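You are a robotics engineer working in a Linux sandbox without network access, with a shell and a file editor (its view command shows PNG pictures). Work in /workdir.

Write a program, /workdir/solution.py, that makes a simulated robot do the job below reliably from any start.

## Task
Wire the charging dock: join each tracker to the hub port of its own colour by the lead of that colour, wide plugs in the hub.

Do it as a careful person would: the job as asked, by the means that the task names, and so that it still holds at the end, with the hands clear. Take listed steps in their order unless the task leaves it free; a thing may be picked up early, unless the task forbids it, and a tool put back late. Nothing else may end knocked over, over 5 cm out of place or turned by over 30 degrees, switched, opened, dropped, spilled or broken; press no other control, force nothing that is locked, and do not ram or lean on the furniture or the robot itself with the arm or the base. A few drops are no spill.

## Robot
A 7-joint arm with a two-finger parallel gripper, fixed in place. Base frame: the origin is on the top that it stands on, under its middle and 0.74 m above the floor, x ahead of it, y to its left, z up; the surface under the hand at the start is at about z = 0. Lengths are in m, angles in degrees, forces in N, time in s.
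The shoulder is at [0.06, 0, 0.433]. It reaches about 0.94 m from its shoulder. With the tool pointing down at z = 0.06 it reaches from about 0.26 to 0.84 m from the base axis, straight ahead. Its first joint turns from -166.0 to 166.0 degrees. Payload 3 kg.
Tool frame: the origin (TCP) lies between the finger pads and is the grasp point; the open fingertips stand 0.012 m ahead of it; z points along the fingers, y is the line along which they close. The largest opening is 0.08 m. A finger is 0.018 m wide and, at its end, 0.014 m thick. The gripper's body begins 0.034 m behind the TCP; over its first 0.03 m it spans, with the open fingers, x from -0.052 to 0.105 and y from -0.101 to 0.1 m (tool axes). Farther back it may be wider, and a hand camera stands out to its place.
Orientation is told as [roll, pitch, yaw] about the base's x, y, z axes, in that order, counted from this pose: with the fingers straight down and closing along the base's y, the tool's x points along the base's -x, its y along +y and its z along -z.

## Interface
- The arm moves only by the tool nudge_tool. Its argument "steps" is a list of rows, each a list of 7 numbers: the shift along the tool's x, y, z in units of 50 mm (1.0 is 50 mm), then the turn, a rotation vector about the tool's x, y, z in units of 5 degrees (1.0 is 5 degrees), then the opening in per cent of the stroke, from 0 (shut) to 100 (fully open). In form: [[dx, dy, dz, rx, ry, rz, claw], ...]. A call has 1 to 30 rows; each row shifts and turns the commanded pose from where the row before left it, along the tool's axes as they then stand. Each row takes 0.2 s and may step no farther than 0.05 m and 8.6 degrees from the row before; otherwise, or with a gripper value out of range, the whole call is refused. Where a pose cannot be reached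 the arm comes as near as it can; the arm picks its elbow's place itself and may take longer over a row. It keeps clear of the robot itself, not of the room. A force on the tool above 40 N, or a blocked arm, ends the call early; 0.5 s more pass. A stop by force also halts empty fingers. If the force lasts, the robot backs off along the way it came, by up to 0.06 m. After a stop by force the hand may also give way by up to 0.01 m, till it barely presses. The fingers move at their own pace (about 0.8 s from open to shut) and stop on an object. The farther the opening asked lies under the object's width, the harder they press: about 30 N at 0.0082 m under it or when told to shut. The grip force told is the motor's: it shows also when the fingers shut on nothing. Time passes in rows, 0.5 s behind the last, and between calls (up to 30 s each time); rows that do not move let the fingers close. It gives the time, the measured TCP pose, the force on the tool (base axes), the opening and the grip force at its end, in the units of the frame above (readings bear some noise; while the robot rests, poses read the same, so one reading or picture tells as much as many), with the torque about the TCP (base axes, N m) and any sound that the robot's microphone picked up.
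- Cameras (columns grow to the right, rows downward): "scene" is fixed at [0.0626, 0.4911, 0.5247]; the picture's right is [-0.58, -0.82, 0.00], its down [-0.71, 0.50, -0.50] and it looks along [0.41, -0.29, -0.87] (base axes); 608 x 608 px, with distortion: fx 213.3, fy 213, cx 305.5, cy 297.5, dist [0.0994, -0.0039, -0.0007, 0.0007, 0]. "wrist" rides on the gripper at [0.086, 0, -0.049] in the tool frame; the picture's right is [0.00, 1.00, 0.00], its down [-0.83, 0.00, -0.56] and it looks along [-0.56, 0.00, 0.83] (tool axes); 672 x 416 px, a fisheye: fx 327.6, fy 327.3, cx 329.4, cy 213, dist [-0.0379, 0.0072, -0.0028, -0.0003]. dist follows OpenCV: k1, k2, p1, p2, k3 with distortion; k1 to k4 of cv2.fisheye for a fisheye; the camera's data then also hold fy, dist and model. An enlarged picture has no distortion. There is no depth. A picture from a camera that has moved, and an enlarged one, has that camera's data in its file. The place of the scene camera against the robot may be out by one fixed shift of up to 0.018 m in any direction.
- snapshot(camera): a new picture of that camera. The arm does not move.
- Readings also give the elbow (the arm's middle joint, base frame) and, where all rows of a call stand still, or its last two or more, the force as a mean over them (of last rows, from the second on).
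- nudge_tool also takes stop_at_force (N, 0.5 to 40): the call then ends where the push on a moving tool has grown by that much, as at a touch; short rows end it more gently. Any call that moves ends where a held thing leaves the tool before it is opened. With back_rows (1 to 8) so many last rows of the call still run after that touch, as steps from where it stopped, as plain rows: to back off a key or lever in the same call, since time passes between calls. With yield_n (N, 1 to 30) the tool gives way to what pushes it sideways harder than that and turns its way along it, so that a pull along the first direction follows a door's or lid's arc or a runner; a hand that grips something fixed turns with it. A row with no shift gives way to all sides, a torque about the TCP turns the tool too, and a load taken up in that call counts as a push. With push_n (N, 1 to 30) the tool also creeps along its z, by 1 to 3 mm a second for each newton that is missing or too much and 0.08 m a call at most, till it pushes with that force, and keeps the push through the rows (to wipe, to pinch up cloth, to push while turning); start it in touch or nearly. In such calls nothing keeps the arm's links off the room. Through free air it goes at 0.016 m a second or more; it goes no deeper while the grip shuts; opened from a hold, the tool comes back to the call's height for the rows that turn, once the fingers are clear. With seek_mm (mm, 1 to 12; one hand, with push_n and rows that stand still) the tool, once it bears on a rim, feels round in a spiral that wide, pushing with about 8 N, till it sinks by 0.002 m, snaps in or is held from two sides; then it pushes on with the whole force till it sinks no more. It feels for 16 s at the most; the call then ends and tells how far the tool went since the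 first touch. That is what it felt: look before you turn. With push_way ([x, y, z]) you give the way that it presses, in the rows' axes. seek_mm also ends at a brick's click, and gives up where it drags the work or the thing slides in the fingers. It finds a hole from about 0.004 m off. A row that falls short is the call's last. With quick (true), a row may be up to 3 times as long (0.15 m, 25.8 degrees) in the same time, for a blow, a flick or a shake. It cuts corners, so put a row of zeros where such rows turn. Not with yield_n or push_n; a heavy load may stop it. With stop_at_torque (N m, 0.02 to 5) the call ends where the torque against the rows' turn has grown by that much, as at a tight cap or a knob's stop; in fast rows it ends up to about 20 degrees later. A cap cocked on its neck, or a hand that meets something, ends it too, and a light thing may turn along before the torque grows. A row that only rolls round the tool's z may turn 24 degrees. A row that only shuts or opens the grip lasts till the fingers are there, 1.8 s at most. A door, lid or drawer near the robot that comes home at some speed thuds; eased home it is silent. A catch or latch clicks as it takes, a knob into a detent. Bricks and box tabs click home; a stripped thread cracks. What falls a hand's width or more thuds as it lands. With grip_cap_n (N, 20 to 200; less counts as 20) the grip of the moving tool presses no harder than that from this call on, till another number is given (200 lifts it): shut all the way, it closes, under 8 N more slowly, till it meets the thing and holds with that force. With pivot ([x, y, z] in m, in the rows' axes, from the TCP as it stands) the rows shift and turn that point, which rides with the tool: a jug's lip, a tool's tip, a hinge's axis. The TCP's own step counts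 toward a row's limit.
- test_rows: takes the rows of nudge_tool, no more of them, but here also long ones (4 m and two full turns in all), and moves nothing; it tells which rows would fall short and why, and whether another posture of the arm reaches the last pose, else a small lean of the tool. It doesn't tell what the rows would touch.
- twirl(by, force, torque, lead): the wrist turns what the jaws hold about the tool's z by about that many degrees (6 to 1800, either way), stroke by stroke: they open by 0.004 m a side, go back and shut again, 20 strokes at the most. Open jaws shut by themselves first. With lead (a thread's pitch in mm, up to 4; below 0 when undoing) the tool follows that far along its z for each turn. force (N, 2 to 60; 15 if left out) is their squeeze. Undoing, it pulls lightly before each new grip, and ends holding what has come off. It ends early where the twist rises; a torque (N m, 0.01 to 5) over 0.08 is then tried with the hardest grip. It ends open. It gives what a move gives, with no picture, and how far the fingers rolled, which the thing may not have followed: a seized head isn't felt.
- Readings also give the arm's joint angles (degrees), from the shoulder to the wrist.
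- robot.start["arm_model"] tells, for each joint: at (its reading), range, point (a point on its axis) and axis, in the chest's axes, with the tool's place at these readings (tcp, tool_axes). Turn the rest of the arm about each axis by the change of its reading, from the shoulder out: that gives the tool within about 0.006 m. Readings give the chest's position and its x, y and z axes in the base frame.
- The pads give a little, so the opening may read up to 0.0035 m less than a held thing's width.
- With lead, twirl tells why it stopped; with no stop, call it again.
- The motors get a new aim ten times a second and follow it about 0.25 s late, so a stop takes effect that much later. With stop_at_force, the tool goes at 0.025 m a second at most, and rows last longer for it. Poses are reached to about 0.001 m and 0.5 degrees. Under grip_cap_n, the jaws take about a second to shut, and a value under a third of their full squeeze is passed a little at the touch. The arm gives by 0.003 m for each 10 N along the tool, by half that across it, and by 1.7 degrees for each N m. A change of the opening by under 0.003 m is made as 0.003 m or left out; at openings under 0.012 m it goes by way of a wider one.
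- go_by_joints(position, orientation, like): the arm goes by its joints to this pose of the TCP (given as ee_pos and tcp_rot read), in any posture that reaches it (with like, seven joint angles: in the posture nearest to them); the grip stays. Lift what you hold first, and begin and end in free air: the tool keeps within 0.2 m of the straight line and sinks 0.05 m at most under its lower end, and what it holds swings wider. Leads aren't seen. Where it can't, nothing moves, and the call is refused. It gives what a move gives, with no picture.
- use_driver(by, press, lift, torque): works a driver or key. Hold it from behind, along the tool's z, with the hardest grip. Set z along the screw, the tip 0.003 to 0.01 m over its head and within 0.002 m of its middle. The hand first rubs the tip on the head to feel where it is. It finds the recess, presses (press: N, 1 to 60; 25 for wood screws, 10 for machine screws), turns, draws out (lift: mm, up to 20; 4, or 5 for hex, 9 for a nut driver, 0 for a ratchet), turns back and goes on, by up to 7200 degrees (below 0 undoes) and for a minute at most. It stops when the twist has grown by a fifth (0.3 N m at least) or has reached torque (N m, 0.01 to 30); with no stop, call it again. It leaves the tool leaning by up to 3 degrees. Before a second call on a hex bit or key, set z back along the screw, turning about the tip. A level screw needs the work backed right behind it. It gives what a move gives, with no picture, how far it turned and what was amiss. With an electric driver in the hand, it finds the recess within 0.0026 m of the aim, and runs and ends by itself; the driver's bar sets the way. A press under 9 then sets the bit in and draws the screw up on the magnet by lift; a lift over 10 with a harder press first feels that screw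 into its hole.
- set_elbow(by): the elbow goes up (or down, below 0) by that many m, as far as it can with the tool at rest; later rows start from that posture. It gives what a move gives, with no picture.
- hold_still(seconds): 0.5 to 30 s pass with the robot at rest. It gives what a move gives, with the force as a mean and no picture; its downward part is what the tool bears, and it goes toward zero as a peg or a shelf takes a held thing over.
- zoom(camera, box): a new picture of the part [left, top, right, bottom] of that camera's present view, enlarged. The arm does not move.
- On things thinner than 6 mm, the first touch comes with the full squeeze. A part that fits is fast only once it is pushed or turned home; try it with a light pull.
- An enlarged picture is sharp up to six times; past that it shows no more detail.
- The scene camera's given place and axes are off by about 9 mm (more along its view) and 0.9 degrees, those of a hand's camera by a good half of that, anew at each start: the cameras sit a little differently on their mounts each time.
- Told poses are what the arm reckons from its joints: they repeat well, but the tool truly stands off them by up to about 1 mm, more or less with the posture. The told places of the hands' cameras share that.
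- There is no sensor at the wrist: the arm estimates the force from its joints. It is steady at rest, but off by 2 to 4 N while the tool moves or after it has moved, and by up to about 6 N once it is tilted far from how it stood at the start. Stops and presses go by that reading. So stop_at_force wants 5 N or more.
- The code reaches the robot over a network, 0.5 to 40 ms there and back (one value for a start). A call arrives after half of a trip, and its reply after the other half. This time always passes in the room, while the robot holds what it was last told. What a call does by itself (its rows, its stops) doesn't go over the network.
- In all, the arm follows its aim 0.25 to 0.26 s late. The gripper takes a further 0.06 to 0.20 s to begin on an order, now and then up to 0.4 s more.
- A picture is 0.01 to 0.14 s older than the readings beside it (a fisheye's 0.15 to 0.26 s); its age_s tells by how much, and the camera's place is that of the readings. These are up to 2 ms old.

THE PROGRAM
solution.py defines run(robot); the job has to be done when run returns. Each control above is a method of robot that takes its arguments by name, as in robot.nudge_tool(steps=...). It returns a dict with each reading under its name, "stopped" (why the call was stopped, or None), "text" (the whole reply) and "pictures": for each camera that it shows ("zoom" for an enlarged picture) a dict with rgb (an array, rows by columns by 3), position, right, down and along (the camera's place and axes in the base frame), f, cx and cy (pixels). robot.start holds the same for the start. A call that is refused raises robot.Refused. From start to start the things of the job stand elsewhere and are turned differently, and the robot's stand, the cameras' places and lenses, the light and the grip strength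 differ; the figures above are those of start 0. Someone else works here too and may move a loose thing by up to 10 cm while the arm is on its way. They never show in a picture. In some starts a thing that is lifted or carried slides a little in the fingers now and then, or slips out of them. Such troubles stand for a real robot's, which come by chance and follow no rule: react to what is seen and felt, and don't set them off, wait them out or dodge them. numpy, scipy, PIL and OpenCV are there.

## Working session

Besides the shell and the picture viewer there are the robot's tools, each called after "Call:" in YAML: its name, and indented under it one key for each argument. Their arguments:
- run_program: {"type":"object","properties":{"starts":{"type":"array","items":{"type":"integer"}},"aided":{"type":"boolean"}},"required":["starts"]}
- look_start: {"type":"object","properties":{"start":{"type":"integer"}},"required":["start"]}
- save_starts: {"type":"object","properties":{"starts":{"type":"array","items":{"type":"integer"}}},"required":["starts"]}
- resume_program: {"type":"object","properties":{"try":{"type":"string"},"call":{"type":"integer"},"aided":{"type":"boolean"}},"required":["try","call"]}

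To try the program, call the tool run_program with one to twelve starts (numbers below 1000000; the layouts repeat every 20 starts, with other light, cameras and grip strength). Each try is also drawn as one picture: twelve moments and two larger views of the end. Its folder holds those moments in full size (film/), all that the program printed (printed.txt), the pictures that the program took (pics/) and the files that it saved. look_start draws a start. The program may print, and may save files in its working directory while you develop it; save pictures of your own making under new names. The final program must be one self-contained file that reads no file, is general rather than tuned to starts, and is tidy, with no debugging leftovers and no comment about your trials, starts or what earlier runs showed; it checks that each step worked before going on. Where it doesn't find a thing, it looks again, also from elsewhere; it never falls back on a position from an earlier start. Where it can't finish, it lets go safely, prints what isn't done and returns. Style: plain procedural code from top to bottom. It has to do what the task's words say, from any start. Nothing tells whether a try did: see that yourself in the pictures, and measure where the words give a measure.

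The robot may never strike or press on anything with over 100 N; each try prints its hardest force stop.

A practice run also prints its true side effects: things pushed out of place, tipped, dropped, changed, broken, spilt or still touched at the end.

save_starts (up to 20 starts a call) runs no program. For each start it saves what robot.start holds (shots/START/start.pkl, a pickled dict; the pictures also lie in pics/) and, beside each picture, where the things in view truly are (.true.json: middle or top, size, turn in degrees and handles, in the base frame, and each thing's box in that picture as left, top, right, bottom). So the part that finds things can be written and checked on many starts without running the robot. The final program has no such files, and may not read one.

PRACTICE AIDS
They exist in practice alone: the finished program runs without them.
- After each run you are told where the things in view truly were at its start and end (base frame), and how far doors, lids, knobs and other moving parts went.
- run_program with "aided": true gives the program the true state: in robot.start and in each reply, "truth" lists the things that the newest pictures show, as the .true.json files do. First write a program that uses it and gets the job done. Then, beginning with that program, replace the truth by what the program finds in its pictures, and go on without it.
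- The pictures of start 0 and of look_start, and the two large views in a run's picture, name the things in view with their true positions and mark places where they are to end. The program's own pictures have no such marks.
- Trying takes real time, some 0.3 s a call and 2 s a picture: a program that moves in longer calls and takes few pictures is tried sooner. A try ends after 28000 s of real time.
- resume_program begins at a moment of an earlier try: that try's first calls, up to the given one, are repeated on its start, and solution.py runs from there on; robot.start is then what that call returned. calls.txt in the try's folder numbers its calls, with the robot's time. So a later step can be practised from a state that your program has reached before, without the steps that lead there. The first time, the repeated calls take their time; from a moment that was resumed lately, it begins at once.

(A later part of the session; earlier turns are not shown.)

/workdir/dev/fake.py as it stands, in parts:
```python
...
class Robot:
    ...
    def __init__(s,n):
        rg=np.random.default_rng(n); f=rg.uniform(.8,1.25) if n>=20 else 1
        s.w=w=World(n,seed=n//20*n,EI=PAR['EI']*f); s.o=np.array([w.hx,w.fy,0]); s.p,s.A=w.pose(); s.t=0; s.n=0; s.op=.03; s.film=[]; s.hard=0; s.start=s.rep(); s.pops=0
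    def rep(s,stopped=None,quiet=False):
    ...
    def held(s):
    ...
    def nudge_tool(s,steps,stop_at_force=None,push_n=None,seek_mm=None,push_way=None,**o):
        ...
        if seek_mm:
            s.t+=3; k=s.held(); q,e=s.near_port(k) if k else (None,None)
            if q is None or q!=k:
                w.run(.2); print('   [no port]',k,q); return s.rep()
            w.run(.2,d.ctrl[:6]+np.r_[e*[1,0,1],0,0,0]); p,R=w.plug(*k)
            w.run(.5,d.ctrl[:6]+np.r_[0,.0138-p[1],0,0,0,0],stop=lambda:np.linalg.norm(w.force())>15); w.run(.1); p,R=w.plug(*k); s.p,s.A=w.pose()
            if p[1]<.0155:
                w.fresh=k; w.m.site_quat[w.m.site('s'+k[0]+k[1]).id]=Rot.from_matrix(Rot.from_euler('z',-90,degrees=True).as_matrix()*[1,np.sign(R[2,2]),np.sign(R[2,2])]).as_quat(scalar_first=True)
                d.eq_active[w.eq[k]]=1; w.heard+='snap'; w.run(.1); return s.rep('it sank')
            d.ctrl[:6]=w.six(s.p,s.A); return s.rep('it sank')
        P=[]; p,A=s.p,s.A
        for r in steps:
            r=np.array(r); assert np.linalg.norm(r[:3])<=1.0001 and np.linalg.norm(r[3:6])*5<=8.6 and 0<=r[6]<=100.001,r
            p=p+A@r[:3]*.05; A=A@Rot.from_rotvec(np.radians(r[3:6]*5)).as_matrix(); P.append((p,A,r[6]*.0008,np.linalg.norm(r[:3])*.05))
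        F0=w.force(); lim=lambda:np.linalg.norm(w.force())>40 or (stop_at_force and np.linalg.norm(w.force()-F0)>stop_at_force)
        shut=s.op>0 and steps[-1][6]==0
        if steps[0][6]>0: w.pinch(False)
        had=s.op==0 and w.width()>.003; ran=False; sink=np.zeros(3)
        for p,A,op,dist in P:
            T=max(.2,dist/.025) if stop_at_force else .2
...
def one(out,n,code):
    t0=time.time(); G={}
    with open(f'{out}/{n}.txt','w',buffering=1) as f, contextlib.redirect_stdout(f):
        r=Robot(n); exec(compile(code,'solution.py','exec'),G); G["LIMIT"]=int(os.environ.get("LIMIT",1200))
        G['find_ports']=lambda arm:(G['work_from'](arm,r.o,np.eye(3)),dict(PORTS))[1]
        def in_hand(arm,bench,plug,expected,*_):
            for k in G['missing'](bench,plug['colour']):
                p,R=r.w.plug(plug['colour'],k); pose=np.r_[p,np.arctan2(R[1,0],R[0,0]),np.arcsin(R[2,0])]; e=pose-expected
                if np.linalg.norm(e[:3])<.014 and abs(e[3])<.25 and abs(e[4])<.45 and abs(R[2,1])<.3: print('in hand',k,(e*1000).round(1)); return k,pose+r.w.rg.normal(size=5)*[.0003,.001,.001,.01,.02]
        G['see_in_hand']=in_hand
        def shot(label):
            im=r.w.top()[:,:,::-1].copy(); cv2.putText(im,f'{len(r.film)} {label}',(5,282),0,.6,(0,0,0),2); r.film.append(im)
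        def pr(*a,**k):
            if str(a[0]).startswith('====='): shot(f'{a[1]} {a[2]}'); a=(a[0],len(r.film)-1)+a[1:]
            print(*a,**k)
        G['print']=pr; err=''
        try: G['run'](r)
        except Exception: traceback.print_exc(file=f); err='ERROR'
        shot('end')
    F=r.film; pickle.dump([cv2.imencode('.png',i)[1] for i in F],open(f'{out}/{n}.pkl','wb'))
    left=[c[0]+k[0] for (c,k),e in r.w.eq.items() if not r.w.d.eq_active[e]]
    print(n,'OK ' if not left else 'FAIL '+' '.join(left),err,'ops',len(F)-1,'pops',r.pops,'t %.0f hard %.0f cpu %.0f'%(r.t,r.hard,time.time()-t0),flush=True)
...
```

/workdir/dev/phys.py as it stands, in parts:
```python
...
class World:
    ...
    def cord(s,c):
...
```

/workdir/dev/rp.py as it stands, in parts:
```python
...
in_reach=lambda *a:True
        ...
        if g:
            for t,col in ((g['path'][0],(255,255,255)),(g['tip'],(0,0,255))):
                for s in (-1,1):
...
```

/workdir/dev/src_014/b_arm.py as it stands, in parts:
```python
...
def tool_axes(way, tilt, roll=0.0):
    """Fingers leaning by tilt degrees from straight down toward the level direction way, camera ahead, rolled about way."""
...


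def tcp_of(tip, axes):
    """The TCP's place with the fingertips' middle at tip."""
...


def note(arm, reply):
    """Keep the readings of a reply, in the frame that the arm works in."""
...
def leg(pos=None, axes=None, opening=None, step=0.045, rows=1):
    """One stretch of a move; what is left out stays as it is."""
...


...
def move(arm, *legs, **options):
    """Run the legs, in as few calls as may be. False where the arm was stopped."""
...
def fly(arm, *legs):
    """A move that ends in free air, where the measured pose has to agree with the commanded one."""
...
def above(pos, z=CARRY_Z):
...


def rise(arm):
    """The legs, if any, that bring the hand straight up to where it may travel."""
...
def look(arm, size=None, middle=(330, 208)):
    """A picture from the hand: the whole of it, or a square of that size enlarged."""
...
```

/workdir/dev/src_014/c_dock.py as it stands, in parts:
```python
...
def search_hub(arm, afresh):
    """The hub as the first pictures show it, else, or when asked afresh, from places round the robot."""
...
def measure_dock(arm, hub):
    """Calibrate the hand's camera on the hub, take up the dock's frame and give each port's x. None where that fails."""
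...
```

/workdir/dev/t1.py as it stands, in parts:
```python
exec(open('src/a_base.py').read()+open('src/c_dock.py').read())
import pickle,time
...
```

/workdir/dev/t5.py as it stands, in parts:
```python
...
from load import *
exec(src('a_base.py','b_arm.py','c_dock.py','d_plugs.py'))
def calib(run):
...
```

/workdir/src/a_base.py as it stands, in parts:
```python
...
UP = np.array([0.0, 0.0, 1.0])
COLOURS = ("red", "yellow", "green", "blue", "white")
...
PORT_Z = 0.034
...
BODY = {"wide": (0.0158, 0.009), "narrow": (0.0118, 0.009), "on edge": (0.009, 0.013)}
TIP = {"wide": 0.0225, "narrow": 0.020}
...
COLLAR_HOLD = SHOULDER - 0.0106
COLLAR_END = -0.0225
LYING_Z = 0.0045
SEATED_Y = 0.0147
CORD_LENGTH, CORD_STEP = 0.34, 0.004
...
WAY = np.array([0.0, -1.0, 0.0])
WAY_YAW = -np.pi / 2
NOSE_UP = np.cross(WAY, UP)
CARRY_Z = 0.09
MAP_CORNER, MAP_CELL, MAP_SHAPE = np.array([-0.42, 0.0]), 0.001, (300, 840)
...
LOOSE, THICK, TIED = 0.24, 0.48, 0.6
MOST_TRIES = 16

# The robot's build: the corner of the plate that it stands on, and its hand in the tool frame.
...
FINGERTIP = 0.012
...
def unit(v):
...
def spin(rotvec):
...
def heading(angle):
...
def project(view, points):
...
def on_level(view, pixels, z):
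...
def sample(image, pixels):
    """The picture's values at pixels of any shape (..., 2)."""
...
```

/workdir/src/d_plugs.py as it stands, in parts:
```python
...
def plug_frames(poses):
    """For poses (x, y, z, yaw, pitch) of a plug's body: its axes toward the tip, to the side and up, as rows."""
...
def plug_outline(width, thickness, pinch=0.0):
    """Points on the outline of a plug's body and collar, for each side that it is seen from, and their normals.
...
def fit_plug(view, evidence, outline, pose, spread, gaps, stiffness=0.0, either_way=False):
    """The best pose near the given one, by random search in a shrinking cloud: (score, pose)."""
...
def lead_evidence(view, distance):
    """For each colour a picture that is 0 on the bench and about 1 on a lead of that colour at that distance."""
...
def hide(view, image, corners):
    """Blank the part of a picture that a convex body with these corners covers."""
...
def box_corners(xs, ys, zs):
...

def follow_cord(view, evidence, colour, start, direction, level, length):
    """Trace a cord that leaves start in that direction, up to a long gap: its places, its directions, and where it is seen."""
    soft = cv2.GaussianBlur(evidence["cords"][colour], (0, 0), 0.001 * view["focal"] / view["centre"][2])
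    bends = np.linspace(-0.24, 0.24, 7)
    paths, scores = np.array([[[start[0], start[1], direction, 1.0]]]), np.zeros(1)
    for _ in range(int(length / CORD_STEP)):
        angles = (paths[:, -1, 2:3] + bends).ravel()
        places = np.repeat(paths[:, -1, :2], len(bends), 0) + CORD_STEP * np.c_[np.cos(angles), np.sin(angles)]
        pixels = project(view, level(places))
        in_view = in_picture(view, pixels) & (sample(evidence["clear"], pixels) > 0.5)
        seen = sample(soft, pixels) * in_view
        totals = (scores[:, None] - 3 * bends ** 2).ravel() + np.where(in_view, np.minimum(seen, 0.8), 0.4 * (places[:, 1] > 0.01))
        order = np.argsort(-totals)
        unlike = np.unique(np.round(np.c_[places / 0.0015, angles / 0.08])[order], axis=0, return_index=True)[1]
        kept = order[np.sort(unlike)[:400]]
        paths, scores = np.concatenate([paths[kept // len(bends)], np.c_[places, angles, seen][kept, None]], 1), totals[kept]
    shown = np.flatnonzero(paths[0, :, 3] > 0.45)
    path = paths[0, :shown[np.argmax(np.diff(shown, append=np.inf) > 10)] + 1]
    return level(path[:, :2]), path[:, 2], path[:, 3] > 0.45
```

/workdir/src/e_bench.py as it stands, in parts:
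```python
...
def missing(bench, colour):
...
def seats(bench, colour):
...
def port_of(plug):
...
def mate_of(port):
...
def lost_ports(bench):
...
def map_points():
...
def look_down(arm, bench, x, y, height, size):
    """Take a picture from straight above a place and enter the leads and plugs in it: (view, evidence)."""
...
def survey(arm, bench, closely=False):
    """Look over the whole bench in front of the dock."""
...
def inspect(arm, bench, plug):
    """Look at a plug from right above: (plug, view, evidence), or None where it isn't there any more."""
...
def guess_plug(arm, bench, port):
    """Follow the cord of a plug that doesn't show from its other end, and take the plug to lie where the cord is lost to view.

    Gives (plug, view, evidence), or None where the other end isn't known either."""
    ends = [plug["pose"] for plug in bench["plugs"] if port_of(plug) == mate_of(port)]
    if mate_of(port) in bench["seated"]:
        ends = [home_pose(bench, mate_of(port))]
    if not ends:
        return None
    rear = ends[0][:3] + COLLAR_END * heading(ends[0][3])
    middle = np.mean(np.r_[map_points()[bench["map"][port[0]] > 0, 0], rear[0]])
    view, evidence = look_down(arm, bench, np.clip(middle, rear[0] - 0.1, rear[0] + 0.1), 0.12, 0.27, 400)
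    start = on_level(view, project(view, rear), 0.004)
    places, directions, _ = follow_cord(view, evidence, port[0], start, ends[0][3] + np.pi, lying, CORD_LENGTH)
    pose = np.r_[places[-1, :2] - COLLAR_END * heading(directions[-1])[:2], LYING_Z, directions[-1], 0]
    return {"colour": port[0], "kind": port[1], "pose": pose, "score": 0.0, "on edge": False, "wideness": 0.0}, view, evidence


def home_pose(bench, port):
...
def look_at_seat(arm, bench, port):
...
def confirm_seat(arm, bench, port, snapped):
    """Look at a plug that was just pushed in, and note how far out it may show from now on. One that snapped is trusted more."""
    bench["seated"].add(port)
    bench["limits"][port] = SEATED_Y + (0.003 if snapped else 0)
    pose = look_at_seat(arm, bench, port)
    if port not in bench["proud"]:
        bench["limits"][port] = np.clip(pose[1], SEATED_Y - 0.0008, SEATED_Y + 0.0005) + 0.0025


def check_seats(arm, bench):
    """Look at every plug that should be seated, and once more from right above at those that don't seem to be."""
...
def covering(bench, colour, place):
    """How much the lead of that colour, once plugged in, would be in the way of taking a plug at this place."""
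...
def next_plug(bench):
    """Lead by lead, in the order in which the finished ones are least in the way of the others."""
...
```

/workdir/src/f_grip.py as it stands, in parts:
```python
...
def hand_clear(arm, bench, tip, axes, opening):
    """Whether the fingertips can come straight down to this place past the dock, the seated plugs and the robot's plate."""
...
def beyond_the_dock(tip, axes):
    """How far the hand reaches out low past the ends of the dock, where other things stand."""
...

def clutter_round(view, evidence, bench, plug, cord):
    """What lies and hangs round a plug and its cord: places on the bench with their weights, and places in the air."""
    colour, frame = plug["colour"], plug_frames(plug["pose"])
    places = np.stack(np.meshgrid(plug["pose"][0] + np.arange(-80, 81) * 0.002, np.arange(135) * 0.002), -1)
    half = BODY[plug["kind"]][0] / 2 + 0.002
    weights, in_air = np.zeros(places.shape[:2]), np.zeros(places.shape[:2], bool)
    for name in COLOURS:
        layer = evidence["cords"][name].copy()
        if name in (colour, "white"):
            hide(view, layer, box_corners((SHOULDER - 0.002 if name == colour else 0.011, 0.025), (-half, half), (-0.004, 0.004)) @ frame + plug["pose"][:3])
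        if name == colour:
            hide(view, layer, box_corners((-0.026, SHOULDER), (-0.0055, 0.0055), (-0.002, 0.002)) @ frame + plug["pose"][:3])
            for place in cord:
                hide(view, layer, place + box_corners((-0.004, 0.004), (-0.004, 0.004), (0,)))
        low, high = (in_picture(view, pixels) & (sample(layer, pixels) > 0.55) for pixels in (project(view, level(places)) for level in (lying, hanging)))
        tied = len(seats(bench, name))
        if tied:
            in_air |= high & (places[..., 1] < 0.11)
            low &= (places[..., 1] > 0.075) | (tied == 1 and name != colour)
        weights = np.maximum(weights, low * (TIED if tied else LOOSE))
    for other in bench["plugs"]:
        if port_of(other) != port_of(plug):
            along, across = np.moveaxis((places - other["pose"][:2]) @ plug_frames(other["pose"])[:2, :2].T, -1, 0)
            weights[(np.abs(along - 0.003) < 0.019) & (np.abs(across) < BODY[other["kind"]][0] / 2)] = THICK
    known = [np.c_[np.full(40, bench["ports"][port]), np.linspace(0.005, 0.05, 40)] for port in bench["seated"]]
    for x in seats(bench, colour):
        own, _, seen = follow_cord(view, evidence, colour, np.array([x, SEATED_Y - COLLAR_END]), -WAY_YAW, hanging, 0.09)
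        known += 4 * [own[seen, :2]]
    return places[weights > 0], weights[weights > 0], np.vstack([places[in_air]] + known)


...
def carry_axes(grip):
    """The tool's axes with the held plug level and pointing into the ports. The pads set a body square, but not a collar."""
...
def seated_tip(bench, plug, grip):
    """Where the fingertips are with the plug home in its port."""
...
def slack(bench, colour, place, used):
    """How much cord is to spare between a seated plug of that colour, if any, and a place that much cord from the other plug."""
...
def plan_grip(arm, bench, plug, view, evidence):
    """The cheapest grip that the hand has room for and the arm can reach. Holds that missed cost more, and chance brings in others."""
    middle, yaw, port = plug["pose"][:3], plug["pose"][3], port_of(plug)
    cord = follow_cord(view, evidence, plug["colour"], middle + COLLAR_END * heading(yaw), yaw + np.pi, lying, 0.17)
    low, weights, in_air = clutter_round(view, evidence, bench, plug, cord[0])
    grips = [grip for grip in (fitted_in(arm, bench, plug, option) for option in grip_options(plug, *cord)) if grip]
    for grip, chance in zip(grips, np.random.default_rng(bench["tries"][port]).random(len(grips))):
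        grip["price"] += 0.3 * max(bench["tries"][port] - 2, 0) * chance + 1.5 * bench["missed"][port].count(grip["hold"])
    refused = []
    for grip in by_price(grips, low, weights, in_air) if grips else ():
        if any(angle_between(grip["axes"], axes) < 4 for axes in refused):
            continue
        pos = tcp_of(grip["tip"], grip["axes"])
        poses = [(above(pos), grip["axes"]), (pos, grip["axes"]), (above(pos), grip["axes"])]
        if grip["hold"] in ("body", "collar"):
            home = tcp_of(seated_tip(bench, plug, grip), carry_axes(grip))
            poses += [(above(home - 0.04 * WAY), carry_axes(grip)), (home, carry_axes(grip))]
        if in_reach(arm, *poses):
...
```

```bash
cd /workdir; cat > src/g_run.py <<'EOF'


# ---------------------------------------------------------------- handling plugs

def let_go(arm):
    """Open just enough, draw back from the plug's shoulder, and lift the fingers straight up."""
    move(arm, leg(opening=max(arm["width"] + 0.004, 0.012)))
    back = arm["aim"] - 0.002 * unit(arm["aim_axes"][:, 0] * (1, 1, 0))
    fly(arm, leg(back), leg(back + 0.014 * UP, step=0.007), leg(above(back), step=0.025))


def come_down(arm, tip, axes, opening=None):
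    """Lower the fingertips to a place, feeling the way over the last part. Gives the height by which they fell short."""
    place = tcp_of(tip, axes)
    hover = above(place, CARRY_Z if beyond_the_dock(tip, axes) else max(0.057, place[2] + 0.025))
    if not fly(arm, *rise(arm), leg(above(place), axes, opening, step=0.035), leg(hover, step=0.02)):
        return np.inf
    move(arm, leg(place, step=0.005), stop_at_force=7)
    miss = arm["pos"] - place
    return miss[2] if np.linalg.norm(miss[:2]) < 0.003 else np.inf


def holds_as_meant(arm, bench, plug, hold):
    """Whether the fingers' width is that of the part that they were to close on, with nothing caught beside it."""
    widths = [BODY[kind][0] for kind in missing(bench, plug["colour"])]
    spans = {"body": [(width - 0.0018, width + 0.0004) for width in widths], "collar": [(0.0035, 0.0062)],
             "any": [(0.0004, width + 0.0004) for width in widths], "cord": [(0.0004, 0.003)]}
    return any(least < arm["width"] < most for least, most in spans[hold])


def take(arm, bench, plug, grip):
    """Close the fingers on a plug and draw it clear. False, with the hand up again, where they hold nothing or too much."""
    left = come_down(arm, grip["tip"] + grip["run-in"], grip["axes"], grip["opening"])
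    if left < (0.0045 if bench["tries"][port_of(plug)] < 4 else 0.014):
        if grip["run-in"].any():
            move(arm, leg(tcp_of(grip["tip"], grip["axes"]) + UP * max(left, 0), grip["axes"], step=0.005), stop_at_force=12)
        move(arm, leg(opening=0))
        grip["tip"] = arm["pos"] + FINGERTIP * arm["axes"][:, 2]
        if holds_as_meant(arm, bench, plug, grip["hold"]):
            if not grip["way out"] or fly(arm, *[leg(arm["aim"] + shift, step=0.01) for shift in grip["way out"]]):
                return True
        print("take failed", round(left * 1000, 1), arm["width"])  #dbg
        move(arm, leg(opening=grip["opening"]))
    else: print("take failed", round(left * 1000, 1))  #dbg
    fly(arm, leg(arm["aim"] + 0.014 * UP, step=0.007), leg(above(arm["aim"]), step=0.02))
    return False


def free_spots(arm, bench, plug, grip):
    """Poses (x, y, yaw) for laying a plug down, the best first: clear of other leads, and where its own cord lets it lie.

    On the side of its mate to which the cord curls, a plug comes to lie flat; far out on the other side it rolls over."""
    colour, side = plug["colour"], bench["curl"] * (1 if plug["kind"] == "wide" else -1)
    crowd = cv2.blur(np.max([layer * (0.4 if name == colour else 1) for name, layer in bench["map"].items()], 0), (46, 56))
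    ends = seats(bench, colour) + [other["pose"][0] for other in bench["plugs"] if other["colour"] == colour]
    end = ends[0] if ends else arm["pos"][0] - 0.06 * side
    twisted = plug["on edge"] or grip["hold"] in ("body", "collar")
    used = max(grip["cord"], 0.03)
    chance = np.random.default_rng(bench["tries"][port_of(plug)])
    spots = []
    for x, y in itertools.product(np.arange(-0.26, 0.24, 0.015), (0.06, 0.08, 0.10, 0.12, 0.145, 0.17)):
        gap = side * (x - end)
        if -0.13 < gap < 0.22:
            price = 30 * sample(crowd, (np.array([[x, y + 0.005]]) - MAP_CORNER) / MAP_CELL)[0] + 0.6 * chance.random() \
                + 6 * np.hypot(x - arm["pos"][0], y - arm["pos"][1]) + 3 * abs(x - bench["ports"][port_of(plug)]) \
                + sum(covering(bench, name, (x, y)) for name in COLOURS if len(seats(bench, name)) == 2) \
                + sum(3 * np.exp(-(np.linalg.norm(other["pose"][:2] - (x, y)) / 0.035) ** 2) for other in bench["plugs"]) \
                + 3 * np.exp(-(gap / 0.04) ** 2) + np.interp(gap, (-0.13, 0.05), (1 + 7 * twisted, 0))
            splay = np.arctan2(x - end - 0.06 * side, 0.13)
            for turn in np.arange(-3, 4) * 0.3:
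                behind = np.array([x, y, 0]) + (COLLAR_END - used) * heading(WAY_YAW + turn)
                if behind[1] < 0.24 and slack(bench, colour, behind, used) > 0:
                    spots.append((price + abs(turn - splay) + 0.5 * abs(turn), x, y, WAY_YAW + turn))
    return [spot[1:] for spot in sorted(spots)]


def put_down(arm, bench, plug, grip):
    """Lay the held plug on a free part of the bench. One that dangles by its cord is turned only once it is there."""
    height = max(grip["tip"][2] - plug["pose"][2] + LYING_Z, 0)
    askew = plug["pose"][3] - grip["yaw"]
    if grip["hold"] == "cord":
        reach = spin(-grip["yaw"] * UP) @ (plug["pose"][:3] - grip["tip"])
    else:
        askew = np.pi * round(askew / np.pi)
        reach = -grip["place"] * heading(askew)
    tip, axes = above(arm["aim"] + FINGERTIP * arm["aim_axes"][:, 2], height), arm["aim_axes"]
    refused = set()
    for x, y, yaw in free_spots(arm, bench, plug, grip):
        to = above(np.array([x, y, 0]) - spin((yaw - askew) * UP) @ reach, height)
        to_axes = tool_axes(heading(yaw - askew), grip["tilt"], grip["roll"] * (grip["hold"] != "body"))
        if yaw in refused or not hand_clear(arm, bench, to, to_axes, 0.022):
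            continue
        if in_reach(arm, (above(arm["aim"]), arm["aim_axes"]), (above(to), to_axes), (tcp_of(to, to_axes), to_axes)):
            tip, axes = to, to_axes
            plug = dict(plug, pose=np.array([x, y, LYING_Z, yaw, 0]))
            break
        refused.add(yaw)
    print("put down", (plug["pose"][:2] * 1000).round(), round((np.degrees(plug["pose"][3]) + 270) % 360 - 180))  #dbg
    if grip["hold"] == "cord":
        fly(arm, *rise(arm), leg(above(tip), step=0.02))
    come_down(arm, tip, axes)
    let_go(arm)
    bench["plugs"].append(plug)


def carry(arm, bench, to, axes):
    """Lift the held plug and bring the hand to a pose. Past seated leads it goes nose first, so that they slide off its cord."""
    start = above(arm["aim"])
    slanted = spin(UP * np.sign(to[0] - start[0])) @ axes
    by_way_of = [(start + 0.25 * (to - start), slanted), (to, slanted)]
    if len(bench["seated"]) < 2 or abs(to[0] - start[0]) < SLANT_FROM \
            or not in_reach(arm, (start, arm["aim_axes"]), *by_way_of, (to, axes)):
        by_way_of = []
    return fly(arm, leg(start, step=0.02), *[leg(*pose, step=0.03) for pose in by_way_of], leg(to, axes, step=0.03), leg())


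def see_in_hand(arm, bench, plug, expected, disturbed):
    """The kind and pose of the held plug, which should be near the expected pose. None where no picture shows it.

    It is taken to lie level, unless it has been disturbed or the picture plainly tells otherwise."""
    view = look(arm, 200, (330, 290))
    white = plug["colour"] == "white"
    evidence = lead_evidence(view, 0.085)["light" if white else plug["colour"]]
    plainly = 0 if disturbed else 0.15 if white else 0.07
    fits = []
    for kind in missing(bench, plug["colour"]):
        if arm["width"] < 0.009 or abs(arm["width"] - BODY[kind][0]) < 0.002:
            outline = plug_outline(*BODY[kind], 0.0004 * (arm["width"] > 0.009))
            gaps = (0.002, 0.001, 0.0005, 0.0003)
            score, level = fit_plug(view, evidence, outline, expected, [0.0015, 0.005, 0, 0.05, 0], gaps, 0.002, white)
            free_score, free = fit_plug(view, evidence, outline, level, [0.001, 0.004, 0.004, 0.04, 0.15], gaps, 0.004, white)
            print("in hand", kind, round(score, 2), ((level - expected) * 1000).round(1), round(free_score, 2), ((free - expected) * 1000).round(1))  #dbg
            fits.append((free_score, kind, free) if free_score > score + plainly else (score, kind, level))
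    score, kind, pose = max(fits, key=lambda fit: fit[0], default=(0, None, None))
    return (kind, pose) if score > 0.6 else None


def line_up(arm, bench, port, pose):
    """The tool's place and axes with the held plug home in the port, and the plug's middle from the TCP then.

    The nose is set a little high, as it dips under the push, or as nearly so as the hand has room for. None where it has none."""
    for pitch in (0.04, 0, *np.clip(pose[4], (-0.05, -0.1), (0.07, 0.1))):
        turn = plug_frames(np.r_[0, 0, 0, WAY_YAW, pitch]).T @ plug_frames(pose)
        offset, axes = turn @ (pose[:3] - arm["pos"]), turn @ arm["axes"]
        home = np.array([bench["ports"][port], SEATED_Y, PORT_Z - pitch * SEATED_Y]) - offset
        if hand_clear(arm, bench, home + FINGERTIP * axes[:, 2], axes, arm["width"]):
            return home, axes, offset
    return None


def collar_grip(arm, bench, pose):
    """The grip on the collar of a plug that sits in its port at this pose, with the fingers as upright as there is room for."""
    way = heading(pose[3])
    tip = above(pose[:3] + COLLAR_HOLD * way, PORT_Z - 0.008)
    tilt = next((tilt for tilt in (5, 11, 17) if hand_clear(arm, bench, tip + 0.008 * WAY, tool_axes(WAY, tilt - 3), 0.005)), 23)
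    return {"hold": "collar", "place": COLLAR_HOLD, "tilt": tilt, "roll": 0, "yaw": pose[3], "axes": tool_axes(way, tilt),
            "opening": 0.015, "tip": tip, "run-in": -0.002 * way, "cord": 0.0, "way out": []}


def press(arm):
    """Press on the shoulder of the plug whose collar the fingers hold, and ease off again. Tells whether it snapped home.

    The hand is led a little down and nose up, against the way in which the arm gives."""
    onward = leg(arm["aim"] + 0.017 * WAY - 0.002 * UP, spin(0.05 * NOSE_UP) @ arm["aim_axes"], step=0.003)
    still_pushing = move(arm, onward, stop_at_force=34)
    snapped = "snap" in arm["heard"]
    print("press", snapped, still_pushing, arm["width"], arm["reply"]["force"])  #dbg
    if still_pushing:
        move(arm, leg(arm["pos"], arm["axes"]))
    return snapped


def push_home(arm, bench, plug, hold, home):
    """From just before the port, feel the plug in; home is where the TCP would then be. Where it doesn't snap, press on its shoulder.

    Tells whether the plug went in, and whether it was heard to snap."""
    move(arm, leg(rows=3), push_n=25, seek_mm=3.5, push_way=(arm["aim_axes"].T @ WAY).tolist())
    arm["aim"], arm["aim_axes"] = arm["pos"], arm["axes"]
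    short, farthest = arm["pos"][1] - home[1], TIP[plug["kind"]] - SEATED_Y - 0.002
    print("seek", arm["heard"], round(short * 1000, 1), arm["reply"].get("the tool went since the first touch"))  #dbg
    if "snap" in arm["heard"]:
        return True, True
    if not -0.005 < short < farthest:
        return False, False
    if hold == "body":
        grip = collar_grip(arm, bench, home_pose(bench, port_of(plug)) + (0, farthest, 0, 0, 0))
        move(arm, leg(opening=arm["width"] + 0.004))
        move(arm, leg(tcp_of(grip["tip"], grip["axes"]), grip["axes"], step=0.007), leg(rows=2), leg(opening=0))
    return True, holds_as_meant(arm, bench, plug, "collar") and press(arm)


def plug_in(arm, bench, plug, grip):
    """Carry the held plug to its port, push it home, let go and look. False, still holding it, where it didn't go in."""
    axes = carry_axes(grip)
    home = tcp_of(seated_tip(bench, plug, grip), axes)
    if not carry(arm, bench, above(home - 0.04 * WAY), axes):
        return False
    offset = home_pose(bench, port_of(plug))[:3] - home
    for attempt in range(2):
        seen = holds_as_meant(arm, bench, plug, grip["hold"]) and see_in_hand(arm, bench, plug, np.r_[arm["pos"] + offset, WAY_YAW, 0], attempt)
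        if not seen:
            return False
        plug["kind"], pose = seen
        lined_up = line_up(arm, bench, port_of(plug), pose)
        if not lined_up:
            return False
        home, axes, offset = lined_up
        before = home - WAY * (TIP[plug["kind"]] - SEATED_Y + 0.0025)
        if fly(arm, leg(before - 0.006 * WAY + 0.02 * UP, axes, step=0.02), leg(before - 0.004 * WAY, step=0.008), leg(before)):
            went_in, snapped = push_home(arm, bench, plug, grip["hold"], home)
            if went_in:
                let_go(arm)
                confirm_seat(arm, bench, port_of(plug), snapped)
                return True
        fly(arm, leg(before - 0.004 * WAY, axes, step=0.006), leg(above(home - 0.04 * WAY), step=0.02), leg())
    return False


def deliver(arm, bench, plug, grip):
    """Bring the held plug into its port if it is held for that, else to a better place on the bench."""
    bench["plugs"] = [other for other in bench["plugs"] if port_of(other) != port_of(plug)]
    if grip["hold"] in ("body", "collar") and plug_in(arm, bench, plug, grip):
        return
    if arm["width"] > 0.0004:
        put_down(arm, bench, plug, grip)
    else:
        let_go(arm)


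def handle(arm, bench, port, plug):
    """One try at a loose plug. One that doesn't show, or shows badly and was missed last time, is sought along its cord."""
    bench["tries"][port] += 1
    doubtful = plug is None or (plug["score"] < 0.6 and len(bench["missed"][port]) % 2)
    seen = guess_plug(arm, bench, port) if doubtful else inspect(arm, bench, plug)
    if seen:
        plug, view, evidence = seen
        print("=====", plug["colour"], plug["kind"], round(plug["score"], 2), (plug["pose"][:2] * 1000).round(1), round((np.degrees(plug["pose"][3]) + 270) % 360 - 180), plug["on edge"], round(plug["wideness"], 2))  #dbg
        grip = plan_grip(arm, bench, plug, view, evidence)
        if grip and take(arm, bench, plug, grip):
            bench["missed"][port] = []
            deliver(arm, bench, plug, grip)
        else:
            bench["missed"][port].append(grip and grip["hold"])


def reseat(arm, bench, port):
    """One try at a plug that stands proud of its port: press it in, or on every third try draw it out and plug it in anew."""
    pose = look_at_seat(arm, bench, port)
    bench["reseated"][port] += 1
    if port not in bench["proud"]:
        return
    print("=====", *port, "proud")  #dbg
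    bench["seated"].remove(port)
    plug = {"colour": port[0], "kind": port[1], "pose": pose, "score": 1.0, "on edge": False, "wideness": 0.0}
    grip = collar_grip(arm, bench, pose)
    snapped = False
    if take(arm, bench, plug, grip):
        straight = above(np.array([bench["ports"][port], arm["aim"][1]]), arm["aim"][2])
        move(arm, leg(straight, tool_axes(WAY, grip["tilt"]), step=0.003))
        if bench["reseated"][port] % 3 == 0:
            bench["proud"].remove(port)
            fly(arm, leg(arm["aim"] - 0.02 * WAY, step=0.005))
            deliver(arm, bench, plug, grip)
            return
        snapped = press(arm)
        let_go(arm)
    confirm_seat(arm, bench, port, snapped)


def find_ports(arm):
    """The ports' places, measured anew where the first pictures of the dock don't agree."""
    for afresh in (False, True, True):
        hub = search_hub(arm, afresh)
        ports = hub and measure_dock(arm, hub)
        if ports:
            return ports
    return None


def first_look(arm, ports):
    """What is known of the bench after one look over it. Curl tells on which side of the narrow plugs the wide ones lie."""
    bench = {"ports": ports, "seated": set(), "proud": set(), "limits": {}, "plugs": [], "tries": dict.fromkeys(ports, 0),
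             "reseated": dict.fromkeys(ports, 0), "missed": {port: [] for port in ports},
             "map": {colour: np.zeros(MAP_SHAPE, np.float32) for colour in COLOURS}}
    survey(arm, bench)
    places = {port_of(plug): plug["pose"][0] for plug in bench["plugs"]}
    gaps = [x - places.get(mate_of(port), x) for port, x in places.items() if port[1] == "wide"]
    return dict(bench, curl=1 if sum(gaps) >= 0 else -1)


def run(robot):
    arm = {"robot": robot, "mount": np.zeros(7), "opening": 0.08, "origin": np.zeros(3), "frame": np.eye(3), "popped": False}
    note(arm, robot.start)
    ports = find_ports(arm)
    if ports is None:
        print("Not done: the dock's ports were not found, so no lead is plugged in.")
        return
    print(ports)  #dbg
    arm["opening"] = 0.022
    bench = first_look(arm, ports)
    surveys, checked = 0, False
    for _ in range(MOST_STEPS):
        proud = [port for port in sorted(bench["proud"]) if bench["reseated"][port] < MOST_RESEATS]
        lost = [port for port in lost_ports(bench) if bench["tries"][port] < MOST_TRIES]
        plug = next_plug(bench)
        if arm["popped"] or not (plug or proud or checked):
            check_seats(arm, bench)
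            checked = True
        elif lost and surveys < (1 if plug else 2):
            survey(arm, bench, closely=surveys > 0)
            surveys += 1
        elif proud or plug or lost:
            seated = len(bench["seated"])
            if proud:
                reseat(arm, bench, proud[0])
            else:
                handle(arm, bench, port_of(plug) if plug else min(lost, key=bench["tries"].get), plug)
            checked = False
            if len(bench["seated"]) != seated or not bench["plugs"]:
                surveys = 0
        else:
            break
        if arm["reply"]["t"] > LIMIT: break  #dbg
    fly(arm, *rise(arm), leg(np.array([0.0, 0.15, 0.18]), tool_axes(WAY, 30)))
    look(arm)  #dbg
    left = [f"{kind} {colour}" for colour, kind in ports if (colour, kind) not in bench["seated"] - bench["proud"]]
    print("Not done: these plugs are not in their ports: " + ", ".join(left) if left else "All five leads are plugged in.")
LIMIT = 750  #dbg
EOF
python3 - <<'EOF'
def sub(path, old, new):
    s=open(path).read(); assert s.count(old)==1, (path, old[:60]); open(path,'w').write(s.replace(old,new))
sub('src/a_base.py','MOST_TRIES = 16\n','MOST_TRIES, MOST_RESEATS, MOST_STEPS = 20, 9, 160\nSLANT_FROM = 0.08\n')
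sub('src/e_bench.py','''SEATED_Y + (0.003 if snapped else 0)''','''SEATED_Y + (0.003 if snapped else 0.0016 if bench["reseated"][port] else 0)''')
# stand-in: plugs that stop short of the latch
sub('dev/fake.py',"""                d.eq_active[w.eq[k]]=1; w.heard+='snap'; w.run(.1); return s.rep('it sank')""",
"""                d.eq_active[w.eq[k]]=1; site=w.m.site_pos[w.m.site('s'+k[0]+k[1]).id]; site[1]=.014
                if w.rg.random()<.15: s.stiff.add(k); site[1]=.017; w.run(.2,d.ctrl[:6]+np.r_[0,.003,0,0,0,0]); s.p,s.A=w.pose()
                else: w.heard+='snap'; s.stiff.discard(k)
                w.run(.1); return s.rep('it sank')""")
sub('dev/fake.py',"s.start=s.rep();","s.stiff=set(); s.start=s.rep();")
sub('dev/fake.py',"""        P=[]; p,A=s.p,s.A
""","""        if stop_at_force and stop_at_force>30:
            k=s.held(); s.t+=2
            if k in s.stiff and w.rg.random()<.6: s.stiff.discard(k); w.m.site_pos[w.m.site('s'+k[0]+k[1]).id][1]=.014; w.fresh=k; w.heard+='snap'; w.run(.2,d.ctrl[:6]-np.r_[0,.003,0,0,0,0]); s.p,s.A=w.pose()
            return s.rep('the force on the tool changed')
        P=[]; p,A=s.p,s.A
""")
sub('dev/fake.py',"if not r.w.d.eq_active[e]]","if not r.w.d.eq_active[e] or (c,k) in r.stiff]")
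sub('dev/fake.py',"""G["LIMIT"]=int(os.environ.get("LIMIT",1200))""","""G["LIMIT"]=int(os.environ.get("LIMIT",1200)); exec(os.environ.get("SET",""),G)""")
sub('dev/rp.py',"for t,col in ((g['path'][0],(255,255,255))","for t,col in ((g['tip']+g['run-in'],(255,255,255))")
EOF
dev/mk.sh; python3 dev/rp.py runs/014_start43 93 138 146 runs/014_start46 79 186 254
```

```text
1422 solution.py
93 blue wide grip body at 0 tilt 14 turn 0 roll 0 open 22 run-in 0 out [0. 0.] price 0.00 refused 0
138 green narrow grip cord at -88 tilt 7 turn -82 roll 0 open 18 run-in 0 out [10. 59.] price 12.29 refused 0
146 green narrow grip cord at -52 tilt 7 turn -41 roll 0 open 12 run-in 0 out [-44.  41.] price 4.15 refused 0
79 blue wide grip body at 0 tilt 14 turn 0 roll 0 open 22 run-in 0 out [0. 0.] price 0.00 refused 0
186 green narrow grip body at -5 tilt 14 turn 0 roll 4 open 18 run-in 0 out [0. 0.] price 0.72 refused 0
254 red narrow grip any at -12 tilt 7 turn 0 roll -11 open 18 run-in 0 out [-11.  13.] price 3.70 refused 0
```

View /tmp/m.png

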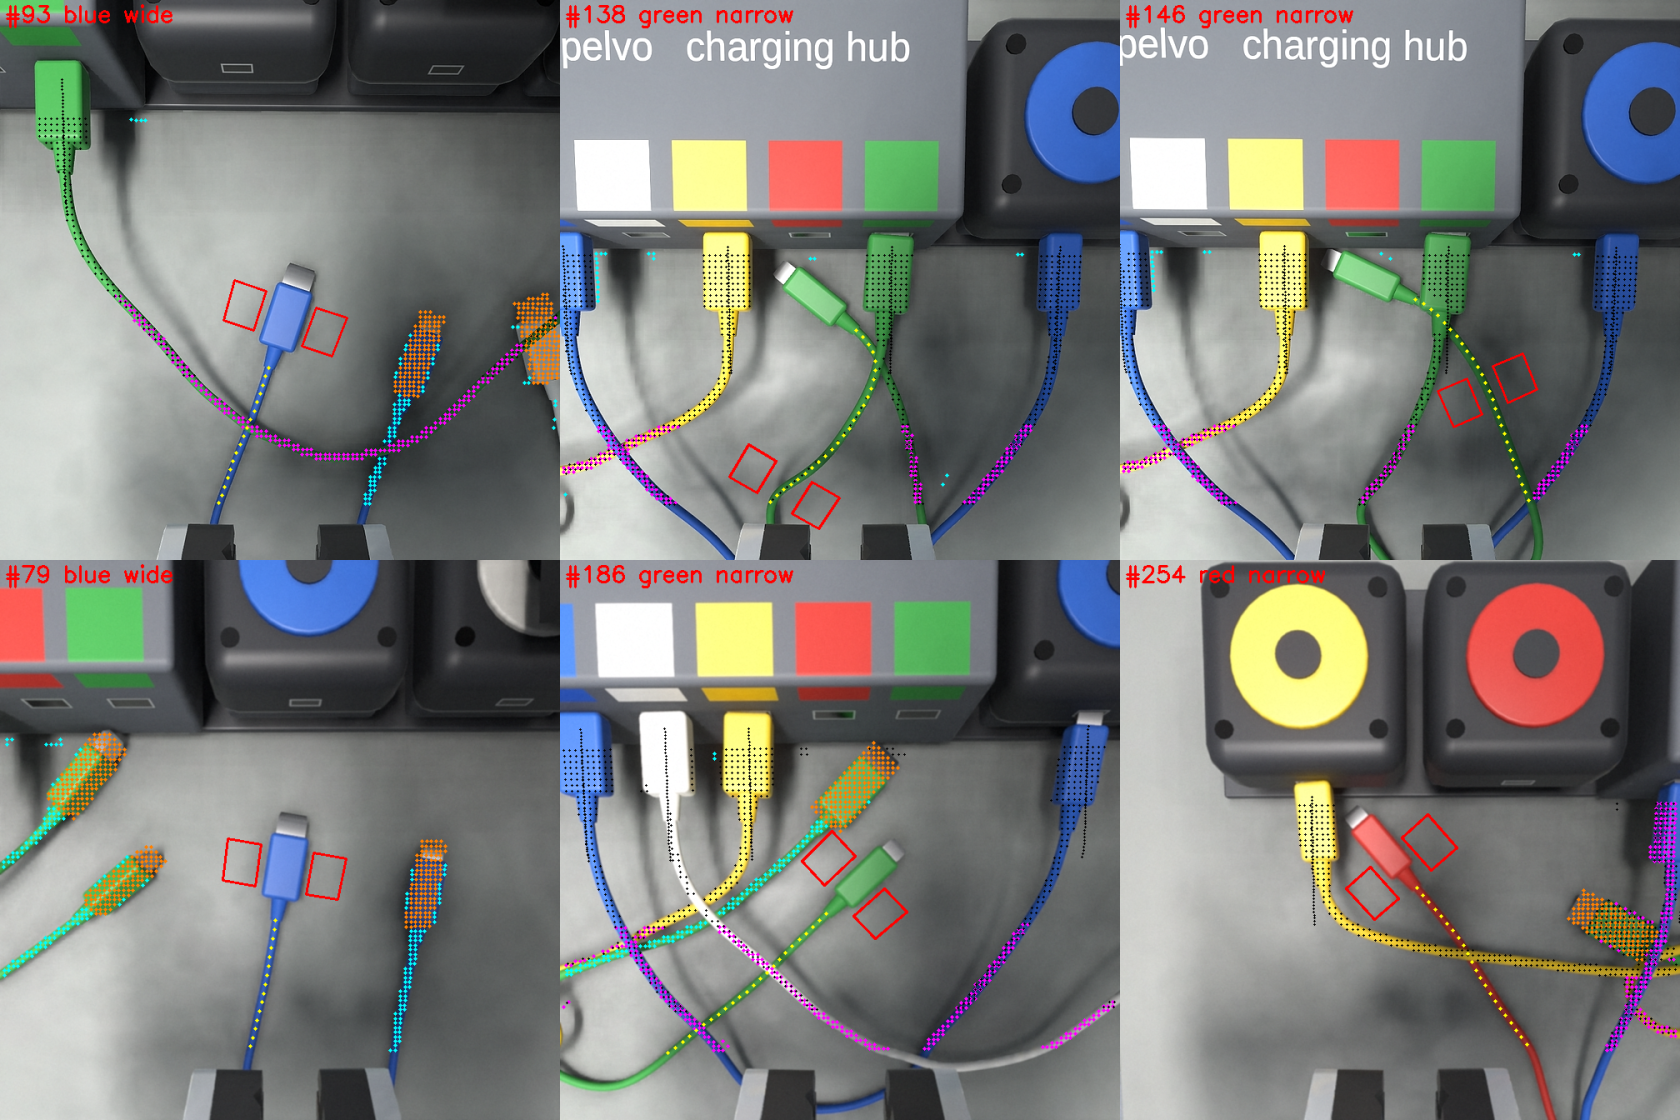

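```bash
cd /workdir; python3 - <<'EOF'
def sub(path, old, new):
    s=open(path).read(); assert s.count(old)==1, (path, old[:60]); open(path,'w').write(s.replace(old,new))
D,E,F=['src/'+n for n in ('d_plugs.py','e_bench.py','f_grip.py')]
sub(D,'''def follow_cord(view, evidence, colour, start, direction, level, length):
    """Trace a cord that leaves start in that direction, up to a long gap: its places, its directions, and where it is seen."""
    soft = cv2.GaussianBlur(evidence["cords"][colour], (0, 0), 0.001 * view["focal"] / view["centre"][2])
''','''def cord_layer(view, evidence, colour, without):
    """The evidence of one colour's cord, blanked along these places."""
    layer = evidence["cords"][colour].copy()
    for place in without:
        hide(view, layer, place + box_corners((-0.0035, 0.0035), (-0.0035, 0.0035), (0,)))
    return layer


def follow_cord(view, evidence, colour, pose, level, length, without=()):
    """Trace the cord of a plug at this pose, up to a long gap: its places, its directions, and where it is seen."""
    soft = cv2.GaussianBlur(cord_layer(view, evidence, colour, without), (0, 0), 0.001 * view["focal"] / view["centre"][2])
    rear = pose[:3] + COLLAR_END * heading(pose[3])
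    start = on_level(view, project(view, rear), level(rear)[2])
''')
sub(D,'''start[1], direction, 1.0]''','''start[1], pose[3] + np.pi, 1.0]''')
sub(E,'''    rear = ends[0][:3] + COLLAR_END * heading(ends[0][3])
    middle = np.mean(np.r_[map_points()[bench["map"][port[0]] > 0, 0], rear[0]])
    view, evidence = look_down(arm, bench, np.clip(middle, rear[0] - 0.1, rear[0] + 0.1), 0.12, 0.27, 400)
    start = on_level(view, project(view, rear), 0.004)
    places, directions, _ = follow_cord(view, evidence, port[0], start, ends[0][3] + np.pi, lying, CORD_LENGTH)
''','''    end = ends[0]
    middle = np.mean(np.r_[map_points()[bench["map"][port[0]] > 0, 0], end[0]])
    view, evidence = look_down(arm, bench, np.clip(middle, end[0] - 0.1, end[0] + 0.1), 0.12, 0.27, 400)
    places, directions, _ = follow_cord(view, evidence, port[0], end, lying, CORD_LENGTH)
''')
sub(F,'''def clutter_round(view, evidence, bench, plug, cord):
    """What lies and hangs round a plug and its cord: places on the bench with their weights, and places in the air."""''',
'''def clutter_round(view, evidence, bench, plug, far_end, cord):
    """What lies and hangs round a plug and its cord: places on the bench with their weights, and places in the air.

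    Far_end holds the places of its own lead's other end, where that is plugged in."""''')
sub(F,'''        layer = evidence["cords"][name].copy()
''','''        layer = cord_layer(view, evidence, name, cord if name == colour else ())
''')
sub(F,'''            for place in cord:
                hide(view, layer, place + box_corners((-0.004, 0.004), (-0.004, 0.004), (0,)))
''','')
sub(F,'''    for x in seats(bench, colour):
        own, _, seen = follow_cord(view, evidence, colour, np.array([x, SEATED_Y - COLLAR_END]), -WAY_YAW, hanging, 0.09)
        known += 4 * [own[seen, :2]]
    return places[weights > 0], weights[weights > 0], np.vstack([places[in_air]] + known)''','''    return places[weights > 0], weights[weights > 0], np.vstack([places[in_air]] + known + 4 * [far_end[:, :2]])''')
sub(F,'''    middle, yaw, port = plug["pose"][:3], plug["pose"][3], port_of(plug)
    cord = follow_cord(view, evidence, plug["colour"], middle + COLLAR_END * heading(yaw), yaw + np.pi, lying, 0.17)
    low, weights, in_air = clutter_round(view, evidence, bench, plug, cord[0])
''','''    port, far_end = port_of(plug), np.zeros((0, 3))
    if mate_of(port) in bench["seated"]:
        places, _, seen = follow_cord(view, evidence, plug["colour"], home_pose(bench, mate_of(port)), hanging, 0.09)
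        far_end = places[seen]
    cord = follow_cord(view, evidence, plug["colour"], plug["pose"], lying, 0.17, far_end)
    low, weights, in_air = clutter_round(view, evidence, bench, plug, far_end, cord[0])
    yaw = plug["pose"][3]  #dbg
''')
EOF
dev/mk.sh; python3 dev/rp.py runs/014_start43 138 146 223 268 runs/014_start41 86 189; (LIMIT=900 timeout 560 python3 dev/fake.py /tmp/f3 4 17 2>&1 | tail -20)
```

```text
1432 solution.py
138 green narrow grip cord at -44 tilt 7 turn -32 roll 0 open 12 run-in 0 out [-36.  48.] price 4.09 refused 0
146 green narrow grip cord at -52 tilt 7 turn -41 roll 0 open 12 run-in 0 out [-44.  41.] price 4.15 refused 0
223 white narrow grip body at 0 tilt 25 turn 0 roll 0 open 18 run-in 21 out [0. 0.] price 1.42 refused 0
268 red narrow grip cord at -52 tilt 7 turn 4 roll 0 open 12 run-in 0 out [-48.  36.] price 4.15 refused 0
86 red wide grip any at -12 tilt 7 turn 0 roll 11 open 22 run-in 0 out [6. 8.] price 3.58 refused 0
189 blue wide grip body at 0 tilt 14 turn 0 roll 0 open 22 run-in 0 out [0. 0.] price 0.00 refused 0
4 OK   ops 19 pops 1 t 384 hard 30 cpu 361
17 OK   ops 22 pops 1 t 428 hard 22 cpu 373
```

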